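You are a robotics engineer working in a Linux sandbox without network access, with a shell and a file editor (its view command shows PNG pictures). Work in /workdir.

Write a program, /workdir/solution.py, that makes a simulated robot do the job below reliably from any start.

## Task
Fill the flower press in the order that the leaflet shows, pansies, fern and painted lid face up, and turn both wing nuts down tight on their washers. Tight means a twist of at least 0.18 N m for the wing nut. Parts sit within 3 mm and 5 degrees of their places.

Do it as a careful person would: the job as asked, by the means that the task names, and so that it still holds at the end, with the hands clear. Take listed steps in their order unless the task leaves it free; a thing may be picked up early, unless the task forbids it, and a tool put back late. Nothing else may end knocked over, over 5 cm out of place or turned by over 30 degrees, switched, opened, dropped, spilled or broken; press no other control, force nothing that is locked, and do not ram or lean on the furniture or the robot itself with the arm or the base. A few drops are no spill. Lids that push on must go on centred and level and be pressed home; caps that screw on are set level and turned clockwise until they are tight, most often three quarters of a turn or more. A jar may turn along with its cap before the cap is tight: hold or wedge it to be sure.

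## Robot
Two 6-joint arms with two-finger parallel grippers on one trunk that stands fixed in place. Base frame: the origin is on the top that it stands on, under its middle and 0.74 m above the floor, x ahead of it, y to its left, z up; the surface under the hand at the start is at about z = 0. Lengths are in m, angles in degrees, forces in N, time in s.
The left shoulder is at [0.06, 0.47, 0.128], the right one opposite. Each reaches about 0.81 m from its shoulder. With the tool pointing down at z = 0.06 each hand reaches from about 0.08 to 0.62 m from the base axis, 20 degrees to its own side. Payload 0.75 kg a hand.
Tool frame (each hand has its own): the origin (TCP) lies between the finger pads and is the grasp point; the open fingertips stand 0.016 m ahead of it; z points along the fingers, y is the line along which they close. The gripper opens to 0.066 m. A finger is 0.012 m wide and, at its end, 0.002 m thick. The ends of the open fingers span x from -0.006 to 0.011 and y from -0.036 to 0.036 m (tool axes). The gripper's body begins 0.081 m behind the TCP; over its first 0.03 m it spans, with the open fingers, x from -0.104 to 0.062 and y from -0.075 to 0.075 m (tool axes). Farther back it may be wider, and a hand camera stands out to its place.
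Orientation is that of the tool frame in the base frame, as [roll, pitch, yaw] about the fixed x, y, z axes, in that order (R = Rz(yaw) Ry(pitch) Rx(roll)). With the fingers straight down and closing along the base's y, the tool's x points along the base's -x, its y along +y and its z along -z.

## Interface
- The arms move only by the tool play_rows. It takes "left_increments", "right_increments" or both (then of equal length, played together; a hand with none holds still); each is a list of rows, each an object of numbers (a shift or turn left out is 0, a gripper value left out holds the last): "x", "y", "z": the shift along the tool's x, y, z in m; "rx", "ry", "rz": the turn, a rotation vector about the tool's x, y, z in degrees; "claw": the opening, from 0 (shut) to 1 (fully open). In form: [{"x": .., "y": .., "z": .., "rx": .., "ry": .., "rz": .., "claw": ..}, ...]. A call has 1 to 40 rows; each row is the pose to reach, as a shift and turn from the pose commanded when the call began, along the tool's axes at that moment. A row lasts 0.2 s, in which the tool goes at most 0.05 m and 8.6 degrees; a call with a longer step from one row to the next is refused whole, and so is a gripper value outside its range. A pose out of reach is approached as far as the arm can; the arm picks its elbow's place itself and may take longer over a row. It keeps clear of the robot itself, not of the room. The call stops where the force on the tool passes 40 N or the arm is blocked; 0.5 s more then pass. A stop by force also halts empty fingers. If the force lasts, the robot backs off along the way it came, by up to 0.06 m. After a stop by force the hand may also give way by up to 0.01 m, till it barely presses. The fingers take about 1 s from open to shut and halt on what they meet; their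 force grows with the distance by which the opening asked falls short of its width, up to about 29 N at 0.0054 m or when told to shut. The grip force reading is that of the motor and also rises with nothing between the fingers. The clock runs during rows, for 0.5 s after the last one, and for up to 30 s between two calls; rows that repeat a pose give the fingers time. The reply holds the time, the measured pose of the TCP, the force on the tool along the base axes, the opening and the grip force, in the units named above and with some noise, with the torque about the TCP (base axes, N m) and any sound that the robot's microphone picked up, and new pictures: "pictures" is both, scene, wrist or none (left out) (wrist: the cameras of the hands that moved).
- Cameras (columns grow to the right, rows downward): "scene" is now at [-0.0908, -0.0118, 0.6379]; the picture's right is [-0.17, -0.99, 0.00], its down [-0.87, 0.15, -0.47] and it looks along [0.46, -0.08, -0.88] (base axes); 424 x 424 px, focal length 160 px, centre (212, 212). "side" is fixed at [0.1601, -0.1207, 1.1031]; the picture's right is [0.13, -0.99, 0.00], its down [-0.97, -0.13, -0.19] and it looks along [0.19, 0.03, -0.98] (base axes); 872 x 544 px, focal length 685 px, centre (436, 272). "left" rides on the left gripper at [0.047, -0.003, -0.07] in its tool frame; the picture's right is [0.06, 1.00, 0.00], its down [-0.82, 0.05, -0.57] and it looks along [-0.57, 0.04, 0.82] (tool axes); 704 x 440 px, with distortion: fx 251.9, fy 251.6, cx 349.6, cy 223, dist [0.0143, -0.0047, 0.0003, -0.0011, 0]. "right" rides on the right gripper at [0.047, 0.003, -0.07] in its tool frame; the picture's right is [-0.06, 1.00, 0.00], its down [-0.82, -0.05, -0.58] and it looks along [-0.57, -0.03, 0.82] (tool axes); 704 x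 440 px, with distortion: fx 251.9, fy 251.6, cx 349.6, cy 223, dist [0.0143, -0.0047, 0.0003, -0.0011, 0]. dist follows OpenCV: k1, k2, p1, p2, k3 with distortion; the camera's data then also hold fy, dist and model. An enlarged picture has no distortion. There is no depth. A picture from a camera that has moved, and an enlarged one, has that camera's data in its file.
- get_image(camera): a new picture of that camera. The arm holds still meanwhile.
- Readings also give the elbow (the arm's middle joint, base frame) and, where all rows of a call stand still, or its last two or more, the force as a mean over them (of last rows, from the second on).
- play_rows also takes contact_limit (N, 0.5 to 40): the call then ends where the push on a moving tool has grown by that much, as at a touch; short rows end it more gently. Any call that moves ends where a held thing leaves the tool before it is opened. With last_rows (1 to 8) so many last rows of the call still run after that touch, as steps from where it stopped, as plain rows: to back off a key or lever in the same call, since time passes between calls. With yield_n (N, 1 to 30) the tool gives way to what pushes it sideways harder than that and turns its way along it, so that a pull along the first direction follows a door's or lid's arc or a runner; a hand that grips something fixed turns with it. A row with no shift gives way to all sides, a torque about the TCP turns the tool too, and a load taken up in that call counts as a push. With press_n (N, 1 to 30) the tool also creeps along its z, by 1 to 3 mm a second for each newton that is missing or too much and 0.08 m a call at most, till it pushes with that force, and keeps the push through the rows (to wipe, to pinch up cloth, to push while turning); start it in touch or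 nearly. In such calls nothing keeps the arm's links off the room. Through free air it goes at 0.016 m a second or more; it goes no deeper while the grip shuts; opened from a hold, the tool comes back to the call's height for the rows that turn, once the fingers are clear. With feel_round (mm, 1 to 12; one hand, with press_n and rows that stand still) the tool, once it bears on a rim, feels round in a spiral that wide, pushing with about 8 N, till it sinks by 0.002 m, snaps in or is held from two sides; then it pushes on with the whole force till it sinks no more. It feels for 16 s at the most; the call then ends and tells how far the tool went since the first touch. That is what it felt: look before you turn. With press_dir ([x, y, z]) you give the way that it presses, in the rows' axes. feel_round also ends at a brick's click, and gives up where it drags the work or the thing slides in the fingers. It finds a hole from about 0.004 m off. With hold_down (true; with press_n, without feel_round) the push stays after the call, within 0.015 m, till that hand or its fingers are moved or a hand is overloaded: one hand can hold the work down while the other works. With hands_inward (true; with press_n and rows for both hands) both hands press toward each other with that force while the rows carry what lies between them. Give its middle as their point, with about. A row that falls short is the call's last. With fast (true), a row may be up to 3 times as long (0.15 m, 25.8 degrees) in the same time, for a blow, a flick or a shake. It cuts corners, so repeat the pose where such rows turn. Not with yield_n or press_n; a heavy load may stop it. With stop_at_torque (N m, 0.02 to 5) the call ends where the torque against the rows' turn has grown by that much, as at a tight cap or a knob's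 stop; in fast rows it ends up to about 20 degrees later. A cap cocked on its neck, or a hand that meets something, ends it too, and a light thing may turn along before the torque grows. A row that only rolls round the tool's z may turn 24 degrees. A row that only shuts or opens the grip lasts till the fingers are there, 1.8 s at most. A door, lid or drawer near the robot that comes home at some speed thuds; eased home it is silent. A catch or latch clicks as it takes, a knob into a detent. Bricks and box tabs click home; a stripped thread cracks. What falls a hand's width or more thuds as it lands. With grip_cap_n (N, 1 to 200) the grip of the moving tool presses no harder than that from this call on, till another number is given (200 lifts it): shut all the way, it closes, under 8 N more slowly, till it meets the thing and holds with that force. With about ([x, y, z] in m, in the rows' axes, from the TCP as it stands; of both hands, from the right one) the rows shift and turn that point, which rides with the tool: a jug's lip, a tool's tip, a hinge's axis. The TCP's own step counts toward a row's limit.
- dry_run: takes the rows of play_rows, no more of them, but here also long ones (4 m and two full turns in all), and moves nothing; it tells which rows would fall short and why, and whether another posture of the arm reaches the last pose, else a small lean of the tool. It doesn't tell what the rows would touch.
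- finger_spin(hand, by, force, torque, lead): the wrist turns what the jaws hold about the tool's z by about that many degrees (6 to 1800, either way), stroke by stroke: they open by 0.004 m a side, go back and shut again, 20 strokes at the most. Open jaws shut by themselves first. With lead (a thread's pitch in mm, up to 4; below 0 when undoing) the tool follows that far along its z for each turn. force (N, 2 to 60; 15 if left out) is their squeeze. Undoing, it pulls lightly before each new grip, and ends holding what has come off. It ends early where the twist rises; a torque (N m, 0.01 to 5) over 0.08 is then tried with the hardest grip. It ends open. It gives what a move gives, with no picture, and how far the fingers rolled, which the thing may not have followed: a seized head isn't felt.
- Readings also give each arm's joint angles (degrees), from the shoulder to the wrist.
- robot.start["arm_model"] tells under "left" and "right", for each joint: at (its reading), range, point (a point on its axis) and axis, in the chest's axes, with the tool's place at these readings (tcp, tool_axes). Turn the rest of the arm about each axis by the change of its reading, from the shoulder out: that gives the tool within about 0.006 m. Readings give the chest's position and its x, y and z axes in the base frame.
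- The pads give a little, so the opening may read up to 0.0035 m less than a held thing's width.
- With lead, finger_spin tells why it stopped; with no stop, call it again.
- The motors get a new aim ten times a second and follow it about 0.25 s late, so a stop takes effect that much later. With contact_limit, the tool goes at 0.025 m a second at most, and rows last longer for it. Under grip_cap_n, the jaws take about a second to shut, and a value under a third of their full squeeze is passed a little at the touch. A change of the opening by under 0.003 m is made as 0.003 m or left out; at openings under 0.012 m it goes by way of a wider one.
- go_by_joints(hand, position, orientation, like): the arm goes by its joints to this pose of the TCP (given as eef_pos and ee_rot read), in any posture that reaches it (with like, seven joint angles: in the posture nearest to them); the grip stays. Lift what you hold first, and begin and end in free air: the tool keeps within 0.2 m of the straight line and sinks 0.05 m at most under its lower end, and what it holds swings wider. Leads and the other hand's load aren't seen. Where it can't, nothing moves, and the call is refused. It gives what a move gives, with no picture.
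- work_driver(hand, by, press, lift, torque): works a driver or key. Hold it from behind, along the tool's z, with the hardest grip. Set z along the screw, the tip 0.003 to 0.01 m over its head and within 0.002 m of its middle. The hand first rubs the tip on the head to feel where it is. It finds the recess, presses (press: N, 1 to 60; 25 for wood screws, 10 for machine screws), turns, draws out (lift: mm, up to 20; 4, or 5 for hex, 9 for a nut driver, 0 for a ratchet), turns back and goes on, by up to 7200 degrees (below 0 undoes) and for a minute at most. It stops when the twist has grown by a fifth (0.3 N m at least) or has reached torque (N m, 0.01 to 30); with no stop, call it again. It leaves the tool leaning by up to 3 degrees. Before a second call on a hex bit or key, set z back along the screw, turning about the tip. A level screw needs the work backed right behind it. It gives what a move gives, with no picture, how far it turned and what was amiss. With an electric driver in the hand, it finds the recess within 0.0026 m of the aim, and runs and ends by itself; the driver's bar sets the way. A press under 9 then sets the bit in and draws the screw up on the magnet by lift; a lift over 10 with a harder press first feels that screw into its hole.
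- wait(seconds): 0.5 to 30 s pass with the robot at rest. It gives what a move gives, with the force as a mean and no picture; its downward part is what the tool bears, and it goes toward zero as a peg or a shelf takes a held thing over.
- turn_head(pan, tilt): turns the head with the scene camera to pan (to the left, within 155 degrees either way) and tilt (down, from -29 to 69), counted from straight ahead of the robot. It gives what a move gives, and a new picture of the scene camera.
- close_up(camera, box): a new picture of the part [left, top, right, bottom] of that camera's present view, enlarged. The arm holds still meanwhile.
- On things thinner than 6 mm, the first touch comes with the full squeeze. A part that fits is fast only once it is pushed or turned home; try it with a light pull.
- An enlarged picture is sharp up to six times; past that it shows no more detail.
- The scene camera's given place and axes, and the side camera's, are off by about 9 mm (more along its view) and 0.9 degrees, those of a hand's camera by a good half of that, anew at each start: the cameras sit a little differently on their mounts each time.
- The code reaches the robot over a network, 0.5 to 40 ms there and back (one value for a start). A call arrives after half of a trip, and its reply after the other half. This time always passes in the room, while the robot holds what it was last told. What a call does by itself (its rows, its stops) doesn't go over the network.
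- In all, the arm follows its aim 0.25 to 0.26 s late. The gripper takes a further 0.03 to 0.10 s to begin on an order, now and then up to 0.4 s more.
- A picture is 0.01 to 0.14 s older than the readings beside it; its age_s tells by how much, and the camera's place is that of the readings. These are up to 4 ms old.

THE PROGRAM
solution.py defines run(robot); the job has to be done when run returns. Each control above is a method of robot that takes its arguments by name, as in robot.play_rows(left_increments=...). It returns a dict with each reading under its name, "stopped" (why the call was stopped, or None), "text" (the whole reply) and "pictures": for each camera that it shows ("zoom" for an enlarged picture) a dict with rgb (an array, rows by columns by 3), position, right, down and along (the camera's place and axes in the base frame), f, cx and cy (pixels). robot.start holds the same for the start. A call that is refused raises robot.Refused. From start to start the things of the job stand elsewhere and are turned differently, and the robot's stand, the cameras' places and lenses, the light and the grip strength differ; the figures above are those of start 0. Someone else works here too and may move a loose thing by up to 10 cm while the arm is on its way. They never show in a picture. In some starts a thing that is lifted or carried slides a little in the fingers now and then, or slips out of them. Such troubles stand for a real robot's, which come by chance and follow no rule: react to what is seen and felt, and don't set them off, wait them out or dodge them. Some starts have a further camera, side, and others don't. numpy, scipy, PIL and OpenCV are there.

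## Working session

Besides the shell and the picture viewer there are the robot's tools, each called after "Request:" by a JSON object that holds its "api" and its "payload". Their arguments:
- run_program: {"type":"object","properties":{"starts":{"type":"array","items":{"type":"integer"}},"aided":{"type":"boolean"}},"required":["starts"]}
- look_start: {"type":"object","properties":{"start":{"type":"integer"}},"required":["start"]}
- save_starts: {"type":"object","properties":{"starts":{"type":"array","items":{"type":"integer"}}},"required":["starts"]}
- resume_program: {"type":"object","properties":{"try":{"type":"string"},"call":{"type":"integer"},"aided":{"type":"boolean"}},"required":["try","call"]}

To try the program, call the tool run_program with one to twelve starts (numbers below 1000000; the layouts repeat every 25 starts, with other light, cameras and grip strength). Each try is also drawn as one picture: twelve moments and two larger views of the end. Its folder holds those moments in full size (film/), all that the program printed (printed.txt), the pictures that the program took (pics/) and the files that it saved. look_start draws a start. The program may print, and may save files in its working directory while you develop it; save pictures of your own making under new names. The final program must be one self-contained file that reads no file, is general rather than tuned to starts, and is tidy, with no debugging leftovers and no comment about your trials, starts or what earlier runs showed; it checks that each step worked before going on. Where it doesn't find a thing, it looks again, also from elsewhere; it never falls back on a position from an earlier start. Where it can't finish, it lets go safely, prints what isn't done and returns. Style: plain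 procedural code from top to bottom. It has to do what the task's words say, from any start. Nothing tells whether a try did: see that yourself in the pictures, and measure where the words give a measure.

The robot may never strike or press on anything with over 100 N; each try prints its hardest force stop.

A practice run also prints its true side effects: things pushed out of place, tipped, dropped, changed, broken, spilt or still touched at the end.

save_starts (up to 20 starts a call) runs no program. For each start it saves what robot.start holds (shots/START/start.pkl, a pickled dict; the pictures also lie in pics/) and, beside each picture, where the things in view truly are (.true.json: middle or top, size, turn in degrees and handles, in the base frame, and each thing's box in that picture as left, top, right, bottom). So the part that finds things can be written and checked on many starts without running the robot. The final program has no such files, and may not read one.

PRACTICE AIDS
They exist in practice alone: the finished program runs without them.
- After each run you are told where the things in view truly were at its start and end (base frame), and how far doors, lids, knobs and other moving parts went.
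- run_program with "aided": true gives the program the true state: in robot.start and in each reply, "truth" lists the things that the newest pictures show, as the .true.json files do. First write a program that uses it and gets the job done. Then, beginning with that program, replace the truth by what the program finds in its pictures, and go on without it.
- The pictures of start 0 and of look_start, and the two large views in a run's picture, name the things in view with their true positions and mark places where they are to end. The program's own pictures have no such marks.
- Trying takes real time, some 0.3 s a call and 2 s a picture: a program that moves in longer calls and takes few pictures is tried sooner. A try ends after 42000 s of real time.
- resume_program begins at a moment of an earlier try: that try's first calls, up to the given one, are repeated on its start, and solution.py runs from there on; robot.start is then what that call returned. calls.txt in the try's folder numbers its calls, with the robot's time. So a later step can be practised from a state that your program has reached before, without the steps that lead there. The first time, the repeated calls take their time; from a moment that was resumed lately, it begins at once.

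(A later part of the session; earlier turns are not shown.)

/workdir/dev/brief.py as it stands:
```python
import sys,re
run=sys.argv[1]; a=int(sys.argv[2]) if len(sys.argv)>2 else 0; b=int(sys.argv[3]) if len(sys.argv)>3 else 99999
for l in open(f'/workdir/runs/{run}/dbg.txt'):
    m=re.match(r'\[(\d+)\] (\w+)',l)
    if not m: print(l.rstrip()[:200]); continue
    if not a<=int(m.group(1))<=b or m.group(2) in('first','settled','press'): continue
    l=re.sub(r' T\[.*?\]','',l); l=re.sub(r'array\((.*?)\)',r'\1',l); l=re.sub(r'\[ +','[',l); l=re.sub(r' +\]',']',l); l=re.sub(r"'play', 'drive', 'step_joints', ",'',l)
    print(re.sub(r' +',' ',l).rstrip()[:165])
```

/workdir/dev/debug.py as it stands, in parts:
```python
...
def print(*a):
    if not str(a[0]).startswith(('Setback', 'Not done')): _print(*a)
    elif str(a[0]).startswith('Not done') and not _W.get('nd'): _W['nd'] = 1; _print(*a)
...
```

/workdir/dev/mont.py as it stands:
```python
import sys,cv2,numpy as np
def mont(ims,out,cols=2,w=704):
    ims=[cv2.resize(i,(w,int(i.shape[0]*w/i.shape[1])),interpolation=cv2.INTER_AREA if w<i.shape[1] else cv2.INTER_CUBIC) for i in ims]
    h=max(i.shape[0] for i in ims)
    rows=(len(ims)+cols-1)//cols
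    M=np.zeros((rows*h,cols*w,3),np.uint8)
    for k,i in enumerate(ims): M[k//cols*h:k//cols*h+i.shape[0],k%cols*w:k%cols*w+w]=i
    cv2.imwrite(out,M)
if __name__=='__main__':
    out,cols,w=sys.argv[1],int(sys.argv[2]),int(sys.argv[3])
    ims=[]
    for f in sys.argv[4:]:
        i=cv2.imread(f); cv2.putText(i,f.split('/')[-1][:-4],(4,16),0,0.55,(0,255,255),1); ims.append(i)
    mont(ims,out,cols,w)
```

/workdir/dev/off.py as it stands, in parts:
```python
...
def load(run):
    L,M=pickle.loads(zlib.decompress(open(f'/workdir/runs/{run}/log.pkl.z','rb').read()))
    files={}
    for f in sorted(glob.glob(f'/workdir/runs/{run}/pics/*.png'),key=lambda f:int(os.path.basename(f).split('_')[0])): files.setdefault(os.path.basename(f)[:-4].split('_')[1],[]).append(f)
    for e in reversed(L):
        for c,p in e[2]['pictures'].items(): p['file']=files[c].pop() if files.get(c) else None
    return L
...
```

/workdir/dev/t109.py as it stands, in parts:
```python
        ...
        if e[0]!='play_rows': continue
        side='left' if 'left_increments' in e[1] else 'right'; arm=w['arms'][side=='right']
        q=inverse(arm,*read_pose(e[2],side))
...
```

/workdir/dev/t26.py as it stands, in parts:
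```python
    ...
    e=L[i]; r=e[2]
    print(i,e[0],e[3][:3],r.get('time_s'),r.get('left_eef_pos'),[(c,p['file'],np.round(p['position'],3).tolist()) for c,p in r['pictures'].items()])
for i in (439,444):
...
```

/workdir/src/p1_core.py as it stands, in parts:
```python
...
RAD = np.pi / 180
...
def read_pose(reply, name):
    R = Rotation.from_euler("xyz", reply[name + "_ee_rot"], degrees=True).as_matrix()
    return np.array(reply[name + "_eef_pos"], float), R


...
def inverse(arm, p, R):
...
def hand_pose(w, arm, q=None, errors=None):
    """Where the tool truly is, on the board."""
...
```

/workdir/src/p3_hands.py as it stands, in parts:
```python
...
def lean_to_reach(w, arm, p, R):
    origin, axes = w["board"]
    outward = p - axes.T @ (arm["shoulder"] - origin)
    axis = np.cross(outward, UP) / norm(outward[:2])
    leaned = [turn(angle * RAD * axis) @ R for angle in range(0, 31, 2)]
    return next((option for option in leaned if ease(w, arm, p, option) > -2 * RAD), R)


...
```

```bash
cd /workdir; cat src/p2_vision.py
```

```text
# ---------------------------------------------------------------- the parts

def block(x, y, z):
    return np.array([[a, b, c] for a in x for b in y for c in z], float)


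def disc(radius, z, x=0.0, count=24):
    angles = np.arange(count) * 2 * np.pi / count
    return np.array([[x + radius * np.cos(a), radius * np.sin(a), c] for a in angles for c in z])


def plate(thickness, *colours):
    rims = [disc(0.004, [thickness], x) for x in (-STUD, STUD)]
    return dict(solids=[block(np.linspace(-0.095, 0.095, 11), (-0.027, 0.027), (0, thickness))], rims=rims, width=0.054,
                height=thickness, colours=colours, cell=0.002, rests=[(0, rot_z(a * RAD)) for a in range(0, 180, 4)])


# Each part has its origin in the middle of its underside. A rest is a height and turn at which it is looked for.
RISER = 0.021
STUD, STUD_TOP = 0.08, 0.074
HUB = 0.0069
WING = np.array([[6.8, 3.2], [14, 6.2], [17.6, 15.1], [14.8, 19.8], [10.3, 18.8], [5.3, 10.2]]) / 1000
NUT_RESTS = ([(0, rot_z(a * RAD)) for a in range(0, 180, 15)]
             + [(z, rot_z(a * RAD) @ rot_y(pitch * RAD) @ rot_z(roll * RAD)) for a in range(0, 360, 15)
                for z, pitch, roll in ((HUB, 90, -16), (HUB, 90, 0), (HUB, 90, 16), (0.0102, 115, 0))])
PARTS = {
    "base": dict(plate(0.0165, "wood"), rims=[]),
    "card": plate(0.004, "wood"),
    "felt": plate(0.004, "red"),
    "pansies": plate(0.004, "pale", "purple"),
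    "fern": plate(0.004, "pale", "leaf"),
    "lid": plate(0.012, "teal", "petal"),
    "washer": dict(solids=[disc(0.012, [0.003])], rims=[disc(0.0038, [0.003])], width=0.024, height=0.003, colours=("steel",),
                   cell=0.001, rests=[(0, np.eye(3))]),
    "nut": dict(solids=[disc(HUB, (0, 0.0096))] + [np.array([[x, s * r, z] for r, z in WING for x in (-0.0015, 0.0015)]) for s in (-1, 1)],
                rims=[], width=2 * WING[2, 0], height=WING[:, 1].max(), colours=("brass",), cell=0.001, rests=NUT_RESTS),
    "studs": dict(solids=[np.r_[disc(0.0029, np.linspace(0.054, STUD_TOP - 0.0015, 3), x), disc(0.0019, [STUD_TOP], x)]
                          for x in (-STUD, STUD)],
                  rims=[disc(0.0022, [STUD_TOP], x) for x in (-STUD, STUD)], colours=("steel",), open_below=0.056),
}
PRINTS = dict(pansies="purple", fern="leaf", lid="petal")

# The layers in the leaflet's order, and the press as one body at each stage of its filling.
LEAFLET = ["card", "pansies", "felt", "card", "fern", "felt", "card", "lid"]
STAGES = ["base"] + [f"press filled to layer {n + 1}" for n in range(len(LEAFLET))]
for below, stage, layer in zip(STAGES, STAGES[1:], LEAFLET):
    PARTS[stage] = dict(plate(PARTS[below]["height"] + PARTS[layer]["height"]), rims=[],
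                        colours={*PARTS[below]["colours"], *PARTS[layer]["colours"]})
FILLED = STAGES[-1]


def is_plate(kind):
    return kind not in ("washer", "nut")


def placed_solids(kind, p, R):
    return [p + solid @ R.T for solid in PARTS[kind]["solids"]]


def finger_solids(gap):
    return [np.r_[block((-0.002, 0.0082), side * (gap / 2 + np.array([0, 0.002])), [TIP]),
                  block((-0.026, 0.032), side * (gap / 2 + np.array([0, 0.009])), [-0.045]),
                  block((-0.02, 0.02), [side * (gap / 2 + 0.024)], (-0.045, -0.065))] for side in (-1, 1)]


# ---------------------------------------------------------------- finding and measuring parts

def ramp(value, low, high):
    return np.clip((value - low) / (high - low), 0, 1)


def study(view, camera):
    """Add to a view how well each pixel fits each colour, judged against the board as this camera shows it."""
    mat = shrink(mat_pixels(view["rgb"]), 2)
    blue, green, light = tones(view["rgb"], 0.7)
    if mat.mean() > 0.08 or "mat" not in camera:
        camera["mat"] = [np.median(t[mat]) for t in (blue, green, light)]
    blue, green, light = (t - m for t, m in zip((blue, green, light), camera["mat"]))
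    warm, cool, lit = ramp(blue, -0.5, -0.68), ramp(blue, -0.3, -0.1), ramp(light, -1.2, -0.8)
    grey = ramp(blue, -0.12, -0.26) * ramp(blue, -0.72, -0.58) * ramp(abs(green), 0.16, 0.09)
    view["colours"] = dict(
        mat=ramp(np.hypot(blue, 2 * green), 0.34, 0.18),
        wood=warm * ramp(abs(green - 0.05), 0.18, 0.11) * lit,
        brass=ramp(blue, -0.35, -0.55) * ramp(green + 0.1 * blue, -0.02, 0.02) * ramp(green, 0.36, 0.28),
        red=warm * ramp(green, -0.1, -0.2),
        teal=cool * ramp(green, 0.12, 0.24),
        purple=cool * ramp(green, -0.08, -0.18),
        leaf=ramp(blue, -0.28, -0.42) * ramp(green, 0.16, 0.26),
        pale=ramp(blue, -0.12, -0.24) * ramp(blue, -0.78, -0.66) * ramp(light, 0.28, 0.44),
        petal=ramp(green, 0.14, 0.06) * ramp(light, 0.2, 0.4),
        steel=grey * ramp(light, -0.8, -0.5))
    view["light"], view["hue"] = light, np.dstack([blue, green])
    beyond = abs(on_level(view, np.indices(mat.shape)[::-1].transpose(1, 2, 0), MAT)[..., :2]) > BOARD - 0.003
    view["table"] = beyond.any(-1) & (view["colours"]["wood"] > 0.3)
    view["smooth"] = cv2.GaussianBlur(view["rgb"].astype(np.float32), (0, 0), 0.6)
    view["seen"] = shrink(np.ones(mat.shape, bool), 3)
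    return view


def hull(view, solid):
    """The corners of a convex solid that make its outline in a view, in order, and their pixels."""
    solid = solid[(solid - view["p"]) @ view["R"][:, 2] > 0.008]
    pixels = project(view, solid)
    order = cv2.convexHull(pixels.astype(np.float32), returnPoints=False)[:, 0] if len(solid) > 2 else []
    return solid[order], pixels[order]


def silhouette(view, solids):
    mask = np.zeros(view["rgb"].shape[:2], np.uint8)
    for solid in solids:
        pixels = hull(view, solid)[1]
        if len(pixels):
            cv2.fillConvexPoly(mask, np.round(pixels * 8).astype(np.int32), 1, shift=3)
    return mask > 0


def without(view, solids):
    return dict(view, seen=view["seen"] & ~grow(silhouette(view, solids), 3))


def sample(image, pixels):
    pixels = pixels.astype(np.float32)
    return cv2.remap(image.astype(np.float32, copy=False), pixels[..., 0], pixels[..., 1], cv2.INTER_LINEAR)


def likeness(view, kind):
    return np.max([view["colours"][colour] for colour in PARTS[kind]["colours"]], axis=0)


def level_grid(centre, half, cell, z):
    x, y = (c + cell * np.arange(-round(h / cell), round(h / cell) + 1) for c, h in zip(centre, half))
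    return np.stack(np.broadcast_arrays(x[None], y[:, None], z), -1)


def search(view, kind, centre, half, least):
    """Rough poses, with their scores, at which a part lying at centre's height and within half of it matches the view."""
    part = PARTS[kind]
    cell, level = part["cell"], centre[2] + (0.008 if kind == "nut" else part["height"])
    pad = int(max(norm(solid).max() for solid in part["solids"]) * 1.15 / cell) + 5
    grid = level_grid(centre[:2], np.array([half, half]) + pad * cell, cell, level)
    pixels = project(view, grid)
    seen = sample(view["seen"] & ~(view["table"] & ("wood" in part["colours"])), pixels)
    match = seen * (2 * sample(likeness(view, kind), pixels) - 1)
    if (match > 0).sum() < 60:
        return []
    ray = np.r_[centre[:2], level] - view["p"]
    found = []
    for lift, R in part["rests"]:
        z, inside = centre[2] + lift, np.zeros((2 * pad + 1,) * 2, np.uint8)
        for k, solid in enumerate(part["solids"] + part["rims"]):
            solid = solid @ R.T + z * UP
            flat = (solid[:, :2] - np.outer(solid[:, 2] - level, ray[:2] / ray[2])) / cell + pad
            cv2.fillConvexPoly(inside, cv2.convexHull(np.round(flat * 8).astype(np.int32)), int(k < len(part["solids"])), shift=3)
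        ring = grow(inside, 3) & (inside == 0)
        pattern = (inside / inside.sum() - ring / ring.sum()).astype(np.float32)
        score = cv2.matchTemplate(match, pattern, cv2.TM_CCORR) / np.maximum(cv2.matchTemplate(seen, abs(pattern), cv2.TM_CCORR), 1.3)
        peaks = (score > least) & (score == cv2.dilate(score, np.ones((9, 9), np.uint8)))
        found += [(score[i, j], np.r_[grid[i + pad, j + pad, :2], z], R) for i, j in np.argwhere(peaks)]
    return sorted(found, key=lambda f: -f[0])


def outline(view, kind, p, R):
    """Points along the part's visible outline, and the way out of the part in the picture."""
    part = PARTS[kind]
    loops = [hull(view, solid) for solid in placed_solids(kind, p, R)]
    count = len(loops)
    loops += [hull(view, p + rim @ R.T) for rim in part["rims"]]
    points, ways = [np.zeros((0, 3))], [np.zeros((0, 2))]
    for k, (corners, pixels) in enumerate(loops):
        if len(corners) < 3:
            continue
        sides = np.roll(pixels, -1, 0) - pixels
        ends = np.r_[0, np.cumsum(np.minimum(norm(sides), 900))]
        marks = np.arange(0.5, ends[-1], 4 if count == 1 and k == 0 and ends[-1] > 400 else 1.2)
        i = np.searchsorted(ends, marks) - 1
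        some = corners[i] + (np.roll(corners, -1, 0) - corners)[i] * ((marks - ends[i]) / np.diff(ends)[i])[:, None]
        way = sides[i][:, ::-1] * [1, -1] / norm(sides[i])[:, None] * (1 if k < count else -1)
        keep = (some - p) @ R[:, 2] > part.get("open_below", -1)
        for _, other in loops[:k] + loops[k + 1:count] if k < count else ():
            if len(other) > 2:
                outward = (np.roll(other, -1, 0) - other)[:, ::-1] * [1, -1]
                keep &= (((project(view, some) + 1.5 * way)[:, None] - other) * outward).sum(-1).max(1) > 0
        points.append(some[keep])
        ways.append(way[keep])
    points, ways = np.concatenate(points), np.concatenate(ways)
    shown = sample(view["seen"], project(view, points)[None])[0] > 0.9 if len(points) else []
    return points[shown], ways[shown]


def edges(view, like, pixels, ways, span):
    """How far along each way the part's edge lies, and how clear that edge is."""
    steps = np.arange(-span - 3, span + 3.1, 0.5)
    lines = pixels[:, None] + steps[:, None] * ways[:, None]
    colour, like, seen = sample(view["smooth"], lines), sample(like, lines), sample(view["seen"], lines)
    slope = norm(np.gradient(colour, 0.5, axis=1)) / (colour.mean(-1).mean(1, keepdims=True) + 20)
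    slope = ndimage.gaussian_filter1d(slope, 1, axis=1)
    like = ndimage.uniform_filter1d(like, 4, axis=1)
    before, after, middle = like[:, 2:-10], like[:, 10:-2], slope[:, 6:-6]
    crest = (middle >= slope[:, 5:-7]) & (middle > slope[:, 7:-5]) & (seen[:, 6:-6] > 0.9)
    clear = crest * np.sqrt(middle) * ramp(middle, 0.015, 0.04) * (0.1 + before) * (0.3 + np.maximum(before - after, 0))
    rows, best = np.arange(len(lines)), (clear * np.exp(-0.7 * (steps[6:-6] / span) ** 2)).argmax(1)
    a, b, c = (slope[rows, best + 6 + k] for k in (-1, 0, 1))
    offset = steps[best + 6] + 0.5 * np.clip((c - a) / (2 * np.maximum(2 * b - a - c, 1e-9)), -0.5, 0.5)
    return offset, np.minimum(clear[rows, best] / 0.2, 1)


def freedom(x=0.0, z=0.0, tilt=0.0, yaw=0.0):
    """The ways in which a pose may be off, as columns: shift, and turn about the part's origin."""
    return np.diag([x, x, z, tilt * RAD, tilt * RAD, yaw * RAD])


def fit_outline(view, kind, p, R, free, slack):
    """Fit a pose that is within about slack of the part to its edges. Gives the pose and the share of edge found."""
    like, amounts, start = likeness(view, kind), np.zeros(free.shape[1]), (p, R)
    widest = float(np.clip(slack * view["focal"][0] / norm(p - view["p"]), 3, 24))
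    share = 0.0
    for span in np.round(np.r_[np.geomspace(widest, 3, 5), 2.5, 2.5] * 2) / 2:
        points, ways = outline(view, kind, p, R)
        if len(points) < 20:
            return p, R, 0.0
        own, pixels = (points - p) @ R, project(view, points)
        offset, clear = edges(view, like, pixels, ways, span)
        for scale in span * np.array([0.8, 0.5, 0.3]):
            d = (p + own @ R.T - view["p"]) @ view["R"]
            pull = np.c_[ways, -(ways * d[:, :2]).sum(1) / d[:, 2]] @ view["R"].T * view["focal"][0] / d[:, 2:]
            J = np.c_[pull, np.cross(own @ R.T, pull)] @ free
            miss = offset - ((project(view, p + own @ R.T) - pixels) * ways).sum(1)
            weight = clear / (1 + (miss / scale) ** 2) ** 2 / (6 * scale ** 2)
            amounts += np.linalg.solve(J.T * weight @ J + np.eye(len(amounts)), J.T @ (miss * weight) - amounts)
            change = free @ amounts
            p, R = start[0] + change[:3], turn(change[3:]) @ start[1]
        share = np.mean((abs(miss) < 1.3) * ramp(clear, 0.1, 0.4))
    return p, R, share


def overlap(view, kind, p, R):
    """How well the part's colour fills its outline and ends there: 1 at best."""
    inside = silhouette(view, placed_solids(kind, p, R))
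    ring = grow(inside, int(np.clip(0.003 * view["focal"][0] / norm(p - view["p"]), 2, 8))) & ~inside & view["seen"]
    ring &= ~(view["table"] & ("wood" in PARTS[kind]["colours"]))
    inside &= view["seen"]
    if min(inside.sum(), ring.sum()) < 30:
        return 0.0
    like = likeness(view, kind)
    return like[inside].mean() - like[ring].mean()


def mean_in(view, image, solids):
    inside = silhouette(view, solids) & view["seen"]
    return image[inside].mean() if inside.sum() > 3 else np.nan


def shows_hole(view, kind, p, R, x):
    """Whether the part's colour gives way at one of its holes; None where that is out of sight."""
    z = [PARTS[kind]["height"]]
    hole, face = (project(view, p + disc(radius, z, x) @ R.T)[None] for radius in (0.0015, 0.008))
    if sample(view["seen"], hole).min() < 0.9:
        return None
    change = [np.median(sample(image, face)) - np.percentile(sample(image, hole), 25) for image in (view["light"], likeness(view, kind))]
    return bool(max(change) > 0.25)


def is_washer(view, p, R):
    """On the painted lid a washer is told from a flower by its even hue; elsewhere it shows its hole."""
    paint = sample(view["colours"]["teal"], project(view, p + disc(0.016, [0.003]))[None]).mean()
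    if paint < 0.15 and p[2] < 0.045:
        return shows_hole(view, "washer", p, R, 0) is not False
    face = project(view, p + np.concatenate([disc(radius, [0.003]) for radius in (0.0065, 0.008, 0.0095)]) @ R.T)[None]
    shown = sample(view["seen"], face) > 0.9
    return shown.mean() > 0.5 and norm(np.ptp(np.percentile(sample(view["hue"], face)[shown], (5, 95), axis=0), axis=0)) < 0.15


def shows_studs(view, kind, p, R):
    heights = (PARTS[kind]["height"] + 0.002, max(MAT + STUD_TOP - p[2] - 0.006, 0.018))
    shafts = [mean_in(view, view["colours"]["steel"], [p + disc(0.002, heights, x) @ R.T]) for x in (-STUD, STUD)]
    return any(share > 0.4 for share in shafts) and not any(share < 0.2 for share in shafts)


def is_genuine(view, kind, p, R):
    """Tell a part from other things of its colour and size: by its face, its studs or its holes."""
    part = PARTS[kind]
    if not is_plate(kind):
        return kind == "nut" or is_washer(view, p, R)
    middle = [p + block((-0.05, 0.05), (-0.015, 0.015), [part["height"]]) @ R.T]
    if kind in PRINTS and not mean_in(view, view["colours"][PRINTS[kind]], middle) > 0.12:
        return False
    if kind in ("card", "felt") and mean_in(view, view["colours"]["pale"], middle) > 0.3:
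        return False
    if kind in STAGES:
        return kind == FILLED or shows_studs(view, kind, p, R)
    return any(shows_hole(view, kind, p, R, x) for x in (-STUD, STUD))


def around(p, by):
    return [p + by * np.array(way) for way in ([0, 0, 0], [1, 0, 0], [-1, 0, 0], [0, 1, 0], [0, -1, 0])]


def fit_aslant(view, kind, p, R):
    """Fits, with their scores, of a layer that looks to be at this pose but has one long edge propped up."""
    fits = []
    for roll in (-30, -15, 15, 30):
        A = R @ turn([roll * RAD, 0, 0])
        guess = view["p"] + (p - view["p"]) * (MAT + 0.003 + 0.027 * abs(A[2, 1]) - view["p"][2]) / (p[2] - view["p"][2])
        place, axes, share = fit_outline(view, kind, guess, A, freedom(0.008, 0.006, 7, 6), 0.01)
        fits.append((place, axes, (overlap(view, kind, place, axes) + share) / 2 - 0.02))
    return fits


def measure(view, kind, centre, half):
    """The parts of a kind that a view shows within half of centre, each with its fitted pose and a score."""
    found, tried = [], []
    for _, p, R in search(view, kind, centre, half, 0.3):
        middle = p + R[:, 2] * PARTS[kind]["height"] / 2
        if sum(norm(middle - other) < PARTS[kind]["width"] / 2 for other in tried) >= (4 if kind == "nut" else 1):
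            continue
        tried.append(middle)
        free = freedom(0.006, 0.006, 3, 6)
        if kind in STAGES:
            _, p, R = (search(view, kind, p, 0.02, 0.3) + [(0, p, R)])[0]
        if kind == "nut":
            free = np.c_[freedom(0.003, 0.0003, 1.5, 10), np.r_[0, 0, 0, 15 * RAD * R[:, 2]]]
        guesses = [p, p - 0.008 * R[:, 0], p + 0.008 * R[:, 0]] if is_plate(kind) else around(p, 0.0015)
        slack = 3 * PARTS[kind]["cell"]
        place, axes, share = max((fit_outline(view, kind, guess, R, free, slack) for guess in guesses), key=lambda fit: fit[2])
        fits = [(place, axes, (overlap(view, kind, place, axes) + share) / 2)]
        if kind in LEAFLET and fits[0][2] < 0.95:
            fits += fit_aslant(view, kind, p, R)
        p, R, score = max(fits, key=lambda fit: fit[2])
        if score > 0.4 and is_genuine(view, kind, p, R):
            found.append(dict(kind=kind, p=p, R=R, score=score))
    return distinct(found)


def middle_of(thing):
    return thing["p"] + thing["R"][:, 2] * PARTS[thing["kind"]]["height"] / 2


def spine(thing):
    """Points along the middle of a part; all of it lies within about half its width of them."""
    reach = 0.07 * is_plate(thing["kind"])
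    return middle_of(thing) + np.outer(np.linspace(-reach, reach, 15), thing["R"][:, 0])


def apart(a, b):
    return norm(spine(a)[:, None, :2] - spine(b)[:, :2]).min()


def distinct(things):
    kept = []
    for thing in sorted(things, key=lambda t: -t["score"]):
        if all(apart(thing, other) > PARTS[thing["kind"]]["width"] / 2 for other in kept):
            kept.append(thing)
    return kept


def scan(views, kind, level):
    """All parts of a kind that lie at about that height on the board or by its near edge, in pictures of its two halves."""
    tiles = [(0, 0.22, 0.25)] if is_plate(kind) else [(x, y, 0.08) for x in (-0.3, -0.15, 0, 0.15) for y in (0.075, 0.225, 0.375)]
    found = [thing for view, side in zip(views, (1, -1)) for x, y, half in tiles
             for thing in measure(view, kind, np.array([x, side * y, level]), half)]
    stands_out = "wood" not in PARTS[kind]["colours"]
    return distinct([thing for thing in found if (abs(middle_of(thing)[:2]) < BOARD).all()
                     or stands_out and thing["score"] > 0.7 and (abs(middle_of(thing)[:2] + [0.065, 0]) < BOARD + [0.065, 0.03]).all()])
```

```bash
cd /workdir; ls; ls runs 2>/dev/null | tail -20; cat dev/t108.py; cat dev/build.py; cat dev/m0.py; cat dev/m_fresh.py; cat dev/m_lid.py
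```

```text
__pycache__
dev
pics
runs
shots
solution.py
src
start0
054_start5015
054_start5016
054_start5017
054_start5018
054_start5019
054_start5020
054_start5021
054_start5022
054_start5023
055_start5013
056_start230
056_start231
056_start232
056_start233
056_start234
056_start235
056_start236
056_start237
056_start238
056_start239
exec(open('dev/off.py').read())
L=load('055_start5013'); w=copy.deepcopy(L[77][4]); arm=w['arms'][1]
print(arm['limits'].T/RAD, arm['crook']/RAD)
for i in range(76,94):
    r=L[i][2]
    if 'right_eef_pos' not in r: continue
    q=inverse(arm,*read_pose(r,'right')); p,R=hand_pose(w,arm,q)
    rows=L[i][1].get('right_increments',[])
    print(i,len(rows),q/RAD,p*1000,'F',r['right_wrist_force'],r['text'][:0], [l for l in r['text'].split('\n') if 'short' in l or 'reach' in l or 'clear' in l][:1])
import subprocess
print(subprocess.run("grep -c unsettled runs/04[059]*/dbg.txt runs/051*/dbg.txt | grep -v ':0'; grep -h unsettled runs/04[059]*/dbg.txt runs/051*/dbg.txt",shell=True,capture_output=True,text=True).stdout[:3000])
"""build.py main.py [run_folder call]  -> development solution.py (state = last MARK at or before call)"""
import sys,glob,pickle,zlib,base64
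src=''.join(open(f).read() for f in sorted(glob.glob('/workdir/src/p*.py')))
src=src.replace('#D ','')
state,base='',0
if len(sys.argv)>2:
    base=int(sys.argv[3]); M=pickle.loads(zlib.decompress(open(f'/workdir/runs/{sys.argv[2]}/log.pkl.z','rb').read()))[1]
    state=base64.b64encode(zlib.compress(M[max(k for k in M if k<=base)])).decode()
open('/workdir/solution.py','w').write(src+open('/workdir/dev/debug.py').read()+''.join(open('/workdir/dev/'+f).read() for f in sys.argv[1].split('+'))+f'\n_BASE={base}\n_STATE={state!r}\n')



_MAXSET = 14
_left0 = left_to_do
def left_to_do(w): return [s for s in _left0(w) if s[1] is add_layer][:1] if w["press"]["kind"] == _W.setdefault("k", w["press"]["kind"]) else []
def main(w, resumed):
    take_readings(w, w["robot"].wait(seconds=0.5))
    for a in w["arms"]: a["aim"] = a["q"].copy(); a["held"] = None; fix_command(w, a)
    do_job(w)

_rng = None; _MAXSET = 20; _drops = []
_bring = bring_over
def bring_over(w, arm):
    global _rng
    if _rng is None: _rng = np.random.default_rng(int(abs(w["board"][0][0]) * 1e7))
    kind = arm["held"]["kind"]; key = (arm["name"], kind)
    if not is_plate(kind) and key not in _drops:
        _drops.append(key)
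        if _rng.random() < (0.7 if kind == "washer" else 0.4):
            p, R = over_studs(w, arm, STUD_TIP + 0.012)
            travel(w, arm, p + R @ [_rng.uniform(-0.09, 0.0), _rng.uniform(-0.015, 0.015), 0], R)
            at = held_pose(w, arm)[0]
            set_fingers(w, arm, arm["gap"] + 0.012); set_fingers(w, arm, 0)
            say('DROPPED', kind, at * 1000, trs(w, kind, fresh=arm["name"], near=at * [1, 1, 0.5]))
            raise Setback("injected slip")
    return _bring(w, arm)
```

```bash
cd /workdir; cat dev/off.py; cat dev/debug.py; cat dev/m0.py; python3 dev/brief.py 056_start235 660 720 | cut -c1-260
```

```text
"""offline helpers"""
import sys,glob,pickle,zlib,json,os,time,copy
sys.path.insert(0,'/workdir/dev')
exec(''.join(open(f).read() for f in sorted(glob.glob('/workdir/src/p*.py'))))
from mont import mont
np.set_printoptions(precision=1,suppress=True,linewidth=200)
def load(run):
    L,M=pickle.loads(zlib.decompress(open(f'/workdir/runs/{run}/log.pkl.z','rb').read()))
    files={}
    for f in sorted(glob.glob(f'/workdir/runs/{run}/pics/*.png'),key=lambda f:int(os.path.basename(f).split('_')[0])): files.setdefault(os.path.basename(f)[:-4].split('_')[1],[]).append(f)
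    for e in reversed(L):
        for c,p in e[2]['pictures'].items(): p['file']=files[c].pop() if files.get(c) else None
    return L
def raw(e):
    c,p=list(e[2]['pictures'].items())[0]
    return c,make_view(dict(p,rgb=cv2.imread(p['file'])[...,::-1]))
def hview(L,i,refine=True):
    c,v=raw(L[i]); w=copy.deepcopy(L[i][4]); arm=[a for a in w['arms'] if a['name']==c][0]
    v['p'],v['R']=camera_pose(w,arm,arm['q'],arm['errors'])
    placed=refine and (place_by_grid(v,False) or place_by_grid(v,True))
    if placed: learn_from_view(w,arm,arm['q'],placed); v['p'],v['R']=camera_pose(w,arm,arm['q'],arm['errors'])
    p,R=hand_pose(w,arm); v=without(study(v,arm),[p+f@R.T for f in finger_solids(arm['gap'])])
    return w,arm,v
def board_frame(s):
    T={(t['name'],tuple(t['centre'])):t for f in glob.glob(f'/workdir/shots/{s%25}/pics/*.true.json') for t in json.load(open(f))['things'] if 'centre' in t}.values()
    Ls=np.array(sorted([t['centre'][:2] for t in T if t['name'][:4] in('corr','felt','fern','pans','pain')],key=lambda c:c[1]))
    R=rot_z(-np.arctan(np.polyfit(Ls[:,1],Ls[:,0],1)[0]))
    return np.r_[Ls.mean(0),0]-R[:,0]*0.02,R,list(T)
def rect(v,c,half,res,R=np.eye(3)):
    a,b=np.meshgrid(np.arange(-half,half,res),np.arange(half,-half,-res))
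    q=project(v,c+a[...,None]*R[:,0]+b[...,None]*R[:,1]).astype(np.float32)
    return cv2.remap(v['rgb'],q[...,0],q[...,1],cv2.INTER_CUBIC)[...,::-1].copy()

def zview(L,i):
    c,v=raw(L[i]); return study(dict(v,**L[i][4]['head']),{})
def draw(v,things,im=None,k=1):
    im=cv2.resize(v['rgb'][...,::-1],None,fx=k,fy=k,interpolation=cv2.INTER_CUBIC) if im is None else im
    for t in things:
        pts,_=outline(v,t['kind'],t['p'],t['R'])
        for u in (project(v,pts)+.5)*k-.5: cv2.circle(im,tuple(np.round(u).astype(int).tolist()),int(k>2),(0,255,0) if t['kind']!='base' else (0,0,255),-1)
    return im
def truths(L,i,w):
    o,R=w['tb']; return [(t['name'],R.T@(np.array(t['centre'])-o),wrap(t['yaw']*RAD-heading(R[:,0])),t['tilt']) for t in L[i][2].get('truth',[]) if 'centre' in t and 'yaw' in t]

# ======== development wrapper (not part of the final program)
import pickle as _pk, copy as _cp, base64 as _b64, zlib as _zl, traceback as _tb, sys as _sys, time as _time
np.set_printoptions(precision=1, suppress=True, linewidth=200)
_LOG = []; _W = {}; _MARK = {}; _TXT = []; _MAXSET = 12
class _Rob:
    def __init__(s, r):
        s._r = r; s.start = r.start; s.Refused = r.Refused; s.truth = r.start.get('truth'); s.last = r.start
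        s._keep('start', {}, r.start)
    def _keep(s, name, kw, rep):
        q = dict(rep); q['pictures'] = {c: {k: v for k, v in p.items() if k != 'rgb'} for c, p in rep.get('pictures', {}).items()}
        f = _sys._getframe(); st = []
        while f and len(st) < 12:
            st.append(f.f_code.co_name); f = f.f_back
        ws = _W.get('w')
        snap = _cp.deepcopy({k: v for k, v in ws.items() if k not in ('robot', 'head', 'maps', 'views')}) if ws and q['pictures'] else None
        if snap and 'head' in ws: snap['head'] = {k: ws['head'][k] for k in 'pR'}
        _LOG.append((name, kw, q, st[2:], snap))
    def __getattr__(s, name):
        def call(**kw):
            rep = getattr(s._r, name)(**kw); s._keep(name, kw, rep)
            if rep.get('truth') and rep.get('pictures'): s.truth = rep['truth']
            if 'time_s' in rep: s.last = rep
            if rep.get('stopped'): say('STOPPED', _LOG[-1][3][:5], rep['stopped'][:90])
            if rep.get('sound'): say('SOUND', rep['sound'])
            return rep
        return call
def mark(w, name):
    take_readings(w, w['robot'].wait(seconds=0.5))
    n = len(_LOG) - 1 + _BASE
    _MARK[n] = _pk.dumps({k: (dict(v, rgb=v['rgb'] * 0) if k == 'head' else v) for k, v in w.items() if k not in ('robot', 'views', 'maps')})
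    say('MARK next:', name, 't=%.0f cpu=%.0f' % (w['robot'].last['time_s'], _time.process_time()))
def say(*a): _TXT.append('[%d] ' % (len(_LOG) - 1 + _BASE) + ' '.join(map(str, a)))
def run(robot):
    r = _Rob(robot)
    try:
        if _STATE:
            w = _pk.loads(_zl.decompress(_b64.b64decode(_STATE))); [a.setdefault('allowance', 0.0) for a in w['arms']]; w.setdefault('hemmed in', None); w.setdefault('failed grips', []); w['robot'] = r; w['setbacks'] = w['all'] = 0
        else:
            if 'left' not in r.start.get('pictures', {}):
                r.start = dict(r.start, **r.wait(seconds=0.5)); r.start['pictures'] = {c: r.get_image(camera=c)['pictures'][c] for c in ('left', 'right')}
            w = make_world(r)
        _W['w'] = w
        if r.truth or r.last.get('truth'): true_board(w)
        main(w, bool(_STATE))
    except Exception:
        print(_tb.format_exc()[-900:]); say(_tb.format_exc())
    finally:
        print('calls', len(_LOG), 'cpu %.0f' % _time.process_time(), 'setbacks', _W['w'].get('all', 0))
        open('dbg.txt', 'w').write('\n'.join(_TXT) + '\n')
        open('log.pkl.z', 'wb').write(_zl.compress(_pk.dumps((_LOG, _MARK))))
def main(w, resumed): do_job(w)
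_print = print
def print(*a):
    if not str(a[0]).startswith(('Setback', 'Not done')): _print(*a)
    elif str(a[0]).startswith('Not done') and not _W.get('nd'): _W['nd'] = 1; _print(*a)
def true_board(w):
    if 'tb' not in w:
        T = w['robot'].start['truth']
        ys = {'felt': (0.408, -0.156), 'corr': (0.324, 0.156, -0.408), 'fern': (0.24,), 'pans': (-0.24,), 'pain': (-0.324,)}
        b = [t for t in T if 'project board' in t['name']][0]
        A, B = [], []
        for t in T:
            if t['name'][:4] in ys and 'centre' in t:
                y = min(ys[t['name'][:4]], key=lambda y: abs(y - t['centre'][1] + b['centre'][1]))
                A.append(y); B.append(t['centre'][:2])
        c = np.polyfit(A, np.array(B), 1)
        R = rot_z(np.arctan2(-c[0, 0], c[0, 1]))
        w['tb'] = (np.r_[c[1], 0] - 0.02 * R[:, 0], R)
    return w['tb']
def tru(w, name, fresh=None):
    if not w['robot'].truth: return []
    name = 'press base' if name in STAGES else dict(pansies='pansy', nut='wing nut', lid='press lid', card='corr').get(name, name)
    if fresh: w['robot'].get_image(camera=fresh)
    o, R = true_board(w)
    return [(R.T @ (np.array(t['centre']) - o), wrap(t['yaw'] * RAD - heading(R[:, 0])), t['tilt']) for t in w['robot'].truth if name in t['name'] and 'centre' in t and 'yaw' in t]
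def trs(w, name, fresh=None, near=None):
    T = tru(w, name, fresh)
    if near is not None: T = sorted(T, key=lambda t: norm(t[0] - near))[:1]
    return '| ' + ' '.join('%s y%.0f t%s' % (p * 1000, y / RAD, t) for p, y, t in T)
def hs(w, a):
    p, R = hand_pose(w, a); r = w['robot'].last; n = a['name']
    return '%s p%s yaw%.1f z%s gap%.1f gf%.1f F%s T%s' % (n[0], p * 1000, heading(-R[:, 0]) / RAD, R[:2, 2] / RAD, r[n + '_finger_gap'] * 1000, r[n + '_grip_force'], np.array(r[n + '_wrist_force']), r[n + '_ft_torque'])
def nutstate(w, a, label):
    r = w['robot']; r.truth = r.last.get('truth') or r.truth
    say(label, hs(w, a), 'q5 %.0f' % (a['q'][5] / RAD), trs(w, 'nut', near=hand_pose(w, a)[0]), trs(w, 'base'))

[670] body 0.95 [-144.5 95.2 13.] 90.0 | [-146. 96.3 50.] y-90 t0
[670] seated nut 0.14 0.04 [-0.3 0.4 4.8] [-0. 0.] | [-229.6 142.9 6.] y-70 t118
[670] SETBACK the nut is not seen in its place on the press
[679] located nut [('0.75', [-234.3, 139.8]), ('0.74', [-128.2, -150.7])]
[683] closer nut 0.85 [-229.6 142.9 5.9] tilt 115 roll -2 | [-229.6 142.9 6.] y-70 t118
[683] merits left ['0.93/-161/18', '0.59/19/24', '0.30/-161/2', '0.30/19/2']
[688] closer nut 0.86 [-229.6 143. 6.] tilt 115 roll -3 | [-229.6 142.9 6.] y-70 t118
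[702] unsettled [5.4 56.] [54.9 -2.6 -0.8]
[702] SETBACK the left hand does not get in line with the nut
[704] SETBACK row 1 steps farther than a row can; nothing moved
[706] SETBACK row 1 steps farther than a row can; nothing moved
[708] SETBACK row 1 steps farther than a row can; nothing moved
[710] SETBACK row 1 steps farther than a row can; nothing moved
[712] SETBACK row 1 steps farther than a row can; nothing moved
[714] SETBACK row 1 steps farther than a row can; nothing moved
[716] SETBACK row 1 steps farther than a row can; nothing moved
[718] SETBACK row 1 steps farther than a row can; nothing moved
[720] SETBACK row 1 steps farther than a row can; nothing moved
```

```bash
cd /workdir; cat > dev/t120.py <<'E'
exec(open('dev/off.py').read())
L=load('056_start235'); w=copy.deepcopy(L[688][4]); arm=w['arms'][0]
print(arm['limits'].T/RAD, arm['crook']/RAD, arm['shoulder'], w['board'])
for i in range(679,708):
    r=L[i][2]
    if 'left_eef_pos' not in r: print(i,L[i][0]); continue
    q=inverse(arm,*read_pose(r,'left')); p,R=hand_pose(w,arm,q)
    rows=L[i][1].get('left_increments',[])
    print(i,L[i][0],L[i][3][:4],len(rows),q/RAD,p*1000,'J',r['left_joint angles'], r['stopped'])
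    if i in (684,686,689,690,691,701,702,703): print('    ',r['text'][:420].replace('\n',' | '))
E
python3 dev/t120.py
```

```text
[[-175. -104.    2. -175. -105. -175.]
 [ 175.   70.  178.  175.  126.  175.]] 11.231551891349428 [0.1 0.5 0.1] (array([ 0.4, -0.1,  0. ]), array([[ 1., -0.,  0.],
       [ 0.,  1.,  0.],
       [ 0.,  0.,  1.]]))
679 close_up
680 play_rows ['play', 'set_fingers', 'take', 'shift_part'] 3 [ -0.2 -29.9  98.9   0.1 111.6  -0. ] [-120.9  586.9  323.6] J [0.1, -29.8, 0.0, 99.0, -0.1, 111.7, -0.1] None
681 play_rows ['play', 'drive', 'step_joints', 'move'] 30 [-81.1  23.6  78.   -2.8  77.9  52.7] [-240.1  118.1  115.6] J [81.1, 23.7, 0.0, 78.0, 2.8, 77.9, -52.7] None
682 wait ['look', 'see', 'look_closer', 'take'] 0 [-81.1  23.6  78.   -2.8  77.9  52.8] [-240.2  118.2  115.7] J [81.2, 23.7, 0.0, 78.0, 2.8, 77.9, -52.7] None
683 get_image
684 play_rows ['play', 'drive', 'step_joints', 'move'] 12 [-88.4  23.   80.9  14.1  82.   68.6] [-241.6  139.9  115.7] J [88.4, 23.0, 0.0, 80.9, -14.1, 82.0, -68.6] None
     time_s: 1201.7 | left_eef_pos: [0.1206, 0.0274, 0.1159] | left_ee_rot: [-179.2, -15.0, 20.2] | left_wrist_force: [-0.3, -7.6, 1.7] | left_ft_torque: [0.11, 0.08, 0.09] | left_finger_gap: 0.0661 | left_grip_force: 0.1 | left_joint angles: [88.4, 23.0, 0.0, 80.9, -14.1, 82.0, -68.6] | left_elbow: [0.0651, 0.2982, 0.381] | right_eef_pos: [0.2355, -0.4697, 0.3291] | right_ee_rot: [-179.9, 0.6, -179.9] | right_wrist_force: [1.8, 1.1, 1.5] | righ
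685 play_rows ['play', 'set_fingers', 'take', 'shift_part'] 3 [-88.4  23.   80.9  14.1  82.   68.6] [-241.6  140.   115.8] J [88.4, 23.0, 0.0, 80.9, -14.1, 82.0, -68.6] None
686 play_rows ['play', 'drive', 'step_joints', 'move'] 12 [-88.2  23.5  81.5  14.1  80.5  68.4] [-240.1  138.   108.6] J [88.2, 23.5, 0.0, 81.6, -14.1, 80.5, -68.4] None
     time_s: 1203.9 | left_eef_pos: [0.1222, 0.0255, 0.1088] | left_ee_rot: [-179.6, -14.8, 20.4] | left_wrist_force: [-1.4, -1.8, 4.1] | left_ft_torque: [0.28, -0.03, 0.0] | left_finger_gap: 0.049 | left_grip_force: 0.0 | left_joint angles: [88.2, 23.5, 0.0, 81.6, -14.1, 80.5, -68.4] | left_elbow: [0.0659, 0.296, 0.3801] | left hand out of reach, approached as far as the arm can: row 3 (row 3: the arm would meet the robot's body; short by
687 wait ['look', 'see', 'look_closer', 'take'] 0 [-88.2  23.5  81.6  14.1  80.5  68.4] [-240.   138.1  108.3] J [88.1, 23.5, 0.0, 81.6, -14.1, 80.4, -68.4] None
688 get_image
689 play_rows ['play', 'drive', 'step_joints', 'settle'] 13 [-88.4  23.5  79.6  13.9  83.3  68.8] [-242.6  138.5  118.6] J [88.5, 23.5, 0.0, 79.6, -13.9, 83.3, -68.9] None
     time_s: 1207.1 | left_eef_pos: [0.1196, 0.026, 0.1188] | left_ee_rot: [-178.7, -15.0, 20.2] | left_wrist_force: [-0.1, -4.2, 3.0] | left_ft_torque: [0.28, 0.08, 0.09] | left_finger_gap: 0.049 | left_grip_force: 0.0 | left_joint angles: [88.5, 23.5, 0.0, 79.6, -13.9, 83.3, -68.9] | left_elbow: [0.0651, 0.296, 0.3789] | left hand out of reach, approached as far as the arm can: row 6 (row 6: the arm would meet the robot's body; short by 
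690 play_rows ['play', 'drive', 'step_joints', 'settle'] 15 [-88.1  24.1  80.7  14.1  82.6  68.8] [-239.4  141.8  108.4] J [88.1, 24.1, 0.0, 80.7, -14.1, 82.6, -68.8] None
     time_s: 1210.7 | left_eef_pos: [0.1228, 0.0293, 0.1085] | left_ee_rot: [-177.7, -15.5, 20.1] | left_wrist_force: [0.1, 6.8, -2.7] | left_ft_torque: [0.15, 0.0, 0.03] | left_finger_gap: 0.049 | left_grip_force: 0.0 | left_joint angles: [88.1, 24.1, 0.0, 80.7, -14.1, 82.6, -68.8] | left_elbow: [0.066, 0.293, 0.377] | right_eef_pos: [0.2354, -0.4697, 0.3292] | right_ee_rot: [-179.9, 0.7, -179.8] | right_wrist_force: [1.7, -0.2, 0.2] | right_ft
691 play_rows ['play', 'drive', 'step_joints', 'settle'] 13 [-88.3  24.1  79.   14.2  85.9  69.4] [-240.   144.7  118. ] J [88.3, 24.1, 0.0, 79.0, -14.3, 85.9, -69.5] None
     time_s: 1212.6 | left_eef_pos: [0.1221, 0.0323, 0.1181] | left_ee_rot: [-176.2, -16.2, 19.6] | left_wrist_force: [1.6, -3.8, 2.5] | left_ft_torque: [0.25, 0.0, 0.08] | left_finger_gap: 0.049 | left_grip_force: 0.1 | left_joint angles: [88.3, 24.1, 0.0, 79.0, -14.3, 85.9, -69.5] | left_elbow: [0.065, 0.2931, 0.3771] | left hand out of reach, approached as far as the arm can: row 7 (row 7: the arm would meet the robot's body; short by 0
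692 play_rows ['play', 'drive', 'step_joints', 'settle'] 15 [-88.2  25.5  78.2  14.4  88.9  70.2] [-238.6  152.2  112.7] J [88.2, 25.6, 0.0, 78.2, -14.5, 89.0, -70.3] None
693 play_rows ['play', 'drive', 'step_joints', 'settle'] 14 [-88.3  27.1  76.   15.   93.8  71.5] [-237.4  158.4  115.7] J [88.3, 27.1, 0.0, 76.0, -15.0, 93.8, -71.5] None
694 play_rows ['play', 'drive', 'step_joints', 'settle'] 15 [-88.3  28.4  74.1  15.6  98.9  72.8] [-236.4  167.   120.3] J [88.3, 28.4, 0.0, 74.1, -15.6, 98.9, -72.9] None
695 play_rows ['play', 'drive', 'step_joints', 'settle'] 16 [-88.6  33.9  53.6  20.4 124.9  82.9] [-236.2  174.   199. ] J [88.6, 33.8, 0.0, 53.7, -20.5, 124.8, -82.9] None
696 play_rows ['play', 'drive', 'step_joints', 'settle'] 23 [-88.7  34.   53.4  20.5 125.1  82.9] [-236.3  174.   199.8] J [88.6, 33.9, 0.0, 53.5, -20.5, 125.1, -82.9] None
697 play_rows ['play', 'drive', 'step_joints', 'settle'] 23 [-88.7  34.   53.3  20.5 125.3  82.9] [-236.4  174.1  199.9] J [88.6, 34.0, 0.0, 53.5, -20.6, 125.2, -83.0] None
698 play_rows ['play', 'drive', 'step_joints', 'settle'] 23 [-88.7  34.1  53.2  20.9 125.3  83.3] [-235.4  173.9  200.3] J [88.7, 34.0, 0.0, 53.4, -20.9, 125.2, -83.2] None
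699 play_rows ['play', 'drive', 'step_joints', 'settle'] 23 [-88.7  34.   53.3  21.  125.3  83.4] [-235.3  173.9  200.4] J [88.7, 34.0, 0.0, 53.4, -21.0, 125.2, -83.4] None
700 play_rows ['play', 'drive', 'step_joints', 'settle'] 23 [-88.7  34.   53.3  21.  125.2  83.4] [-235.2  173.9  200.4] J [88.7, 34.0, 0.0, 53.4, -21.1, 125.2, -83.4] None
701 play_rows ['play', 'drive', 'step_joints', 'settle'] 23 [-88.7  34.1  53.1  21.1 125.4  83.9] [-235.1  173.9  200.5] J [88.7, 34.0, 0.0, 53.4, -21.1, 125.2, -83.9] None
     time_s: 1225.0 | left_eef_pos: [0.1281, 0.0626, 0.1997] | left_ee_rot: [-149.7, -24.2, 8.0] | left_wrist_force: [-0.1, 5.7, -1.7] | left_ft_torque: [-0.26, 0.1, -0.08] | left_finger_gap: 0.049 | left_grip_force: 0.0 | left_joint angles: [88.7, 34.0, 0.0, 53.4, -21.1, 125.2, -83.9] | left_elbow: [0.065, 0.253, 0.3431] | left hand out of reach, approached as far as the arm can: row 1 (row 1: joint 5 at its end (1 is at the shoulder); sh
702 play_rows ['play', 'drive', 'step_joints', 'settle'] 23 [-88.7  34.   53.3  21.2 125.3  83.9] [-234.7  174.3  200.7] J [88.7, 34.0, 0.0, 53.4, -21.3, 125.3, -83.9] None
     time_s: 1225.7 | left_eef_pos: [0.1285, 0.063, 0.1999] | left_ee_rot: [-149.7, -24.4, 8.0] | left_wrist_force: [1.3, 2.9, 0.5] | left_ft_torque: [-0.26, 0.06, -0.11] | left_finger_gap: 0.049 | left_grip_force: 0.1 | left_joint angles: [88.7, 34.0, 0.0, 53.4, -21.3, 125.3, -83.9] | left_elbow: [0.065, 0.253, 0.3431] | left hand out of reach, approached as far as the arm can: row 1 (row 1: joint 5 at its end (1 is at the shoulder); shor
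703 play_rows ['play', 'set_fingers', 'let_go', 'free_hands'] 0 [-88.7  34.1  53.2  21.2 125.4  83.9] [-234.8  174.3  200.6] J [88.7, 34.0, 0.0, 53.4, -21.3, 125.3, -83.9] None
     time_s: 1226.8 | left_eef_pos: [0.1284, 0.063, 0.1998] | left_ee_rot: [-149.6, -24.4, 8.0] | left_wrist_force: [0.6, 3.1, -0.4] | left_mean force: [0.25, 2.19, -0.36] | left_ft_torque: [-0.28, 0.05, -0.08] | left_finger_gap: 0.049 | left_grip_force: 0.1 | left_joint angles: [88.7, 34.0, 0.0, 53.4, -21.3, 125.3, -83.9] | left_elbow: [0.065, 0.253, 0.3431] | right_eef_pos: [0.2334, -0.4702, 0.3308] | right_ee_rot: [179.9, 1.2, -179.8] | right
704 go_by_joints ['fix_command', 'free_hands', 'do_job', 'main'] 0 [-88.7  34.1  53.3  21.3 125.4  84. ] [-234.9  174.3  200.6] J [88.7, 34.0, 0.0, 53.4, -21.3, 125.3, -83.9] None
705 play_rows ['play', 'set_fingers', 'let_go', 'free_hands'] 0 [-88.7  34.1  53.4  21.3 125.4  83.9] [-234.9  174.4  200.5] J [88.7, 34.0, 0.0, 53.4, -21.3, 125.4, -83.9] None
706 go_by_joints ['fix_command', 'free_hands', 'do_job', 'main'] 0 [-88.7  34.1  53.4  21.3 125.4  83.9] [-235.   174.4  200.5] J [88.7, 34.0, 0.0, 53.4, -21.3, 125.4, -83.9] None
707 play_rows ['play', 'set_fingers', 'let_go', 'free_hands'] 0 [-88.7  34.1  53.2  21.2 125.5  83.9] [-235.1  174.4  200.5] J [88.7, 34.0, 0.0, 53.4, -21.3, 125.4, -83.9] None
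```

```bash
cd /workdir; cat > dev/t121.py <<'E'
exec(open('dev/off.py').read())
import re,collections
L=load('056_start235')
for i in (686,689,691,695,696,702,703,704):
    print(i,[l for l in L[i][2]['text'].split('\n') if not re.match(r'(time_s|left_|right_|chest|head)',l)], list(L[i][2].keys()) if i==686 else '')
# how often do rows fall short in all logged runs, and where
c=collections.Counter()
for d in sorted(glob.glob('runs/0[3-5]*/log.pkl.z')):
    try: L=pickle.loads(zlib.decompress(open(d,'rb').read()))[0]
    except Exception as e: continue
    for i,e in enumerate(L):
        t=e[2].get('text','')
        if 'out of reach' in t:
            m=re.findall(r'row \d+: ([^;]*); short by ([^)]*)\)',t)
            c[(d.split('/')[1],m[0][0][:30] if m else t[-200:],'>'.join(e[3][3:7]))]+=1
for k,v in c.items(): print(k,v)
E
python3 dev/t121.py | cut -c1-700
```

```text
686 ["left hand out of reach, approached as far as the arm can: row 3 (row 3: the arm would meet the robot's body; short by 0.011 m and 0.0 degrees)", "left joints allow a turn about the tool's z of: [0.0, -240.0]"] ['stopped', 'text', 'time_s', 'left_eef_pos', 'left_ee_rot', 'left_wrist_force', 'left_ft_torque', 'left_finger_gap', 'left_grip_force', 'left_joint angles', 'left_elbow', 'left hand out of reach, approached as far as the arm can', 'right_eef_pos', 'right_ee_rot', 'right_wrist_force', 'right_ft_torque', 'right_finger_gap', 'right_grip_force', 'right_joint angles', 'right_elbow', "left joints allow a turn about the tool's z of", 'chest position', 'chest axes', 'head pan, tilt', 't
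689 ["left hand out of reach, approached as far as the arm can: row 6 (row 6: the arm would meet the robot's body; short by 0.017 m and 0.0 degrees)", "left joints allow a turn about the tool's z of: [0.0, -240.0]"] 
691 ["left hand out of reach, approached as far as the arm can: row 7 (row 7: the arm would meet the robot's body; short by 0.004 m and 0.0 degrees)", "left joints allow a turn about the tool's z of: [0.0, -240.0]"] 
695 ['left hand out of reach, approached as far as the arm can: row 3 (row 3: joint 5 at its end (1 is at the shoulder); short by 0.005 m and 1.0 degrees)', "left joints allow a turn about the tool's z of: [90.0, -250.0]"] 
696 ['left hand out of reach, approached as far as the arm can: row 1 (row 1: joint 5 at its end (1 is at the shoulder); short by 0.02 m and 3.0 degrees)', "left joints allow a turn about the tool's z of: [90.0, -250.0]"] 
702 ['left hand out of reach, approached as far as the arm can: row 1 (row 1: joint 5 at its end (1 is at the shoulder); short by 0.02 m and 4.0 degrees)', "left joints allow a turn about the tool's z of: [90.0, -260.0]"] 
703 ["right joints allow a turn about the tool's z of: [170.0, -170.0]"] 
704 [] 
('055_start5013', "the arm would meet the robot's", 'settle>take>shift_part>ready_a_nut') 12
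('056_start235', "the arm would meet the robot's", 'move>take>shift_part>add_to_stud') 1
('056_start235', "the arm would meet the robot's", 'settle>take>shift_part>add_to_stud') 5
('056_start235', 'joint 5 at its end (1 is at th', 'settle>take>shift_part>add_to_stud') 8
```

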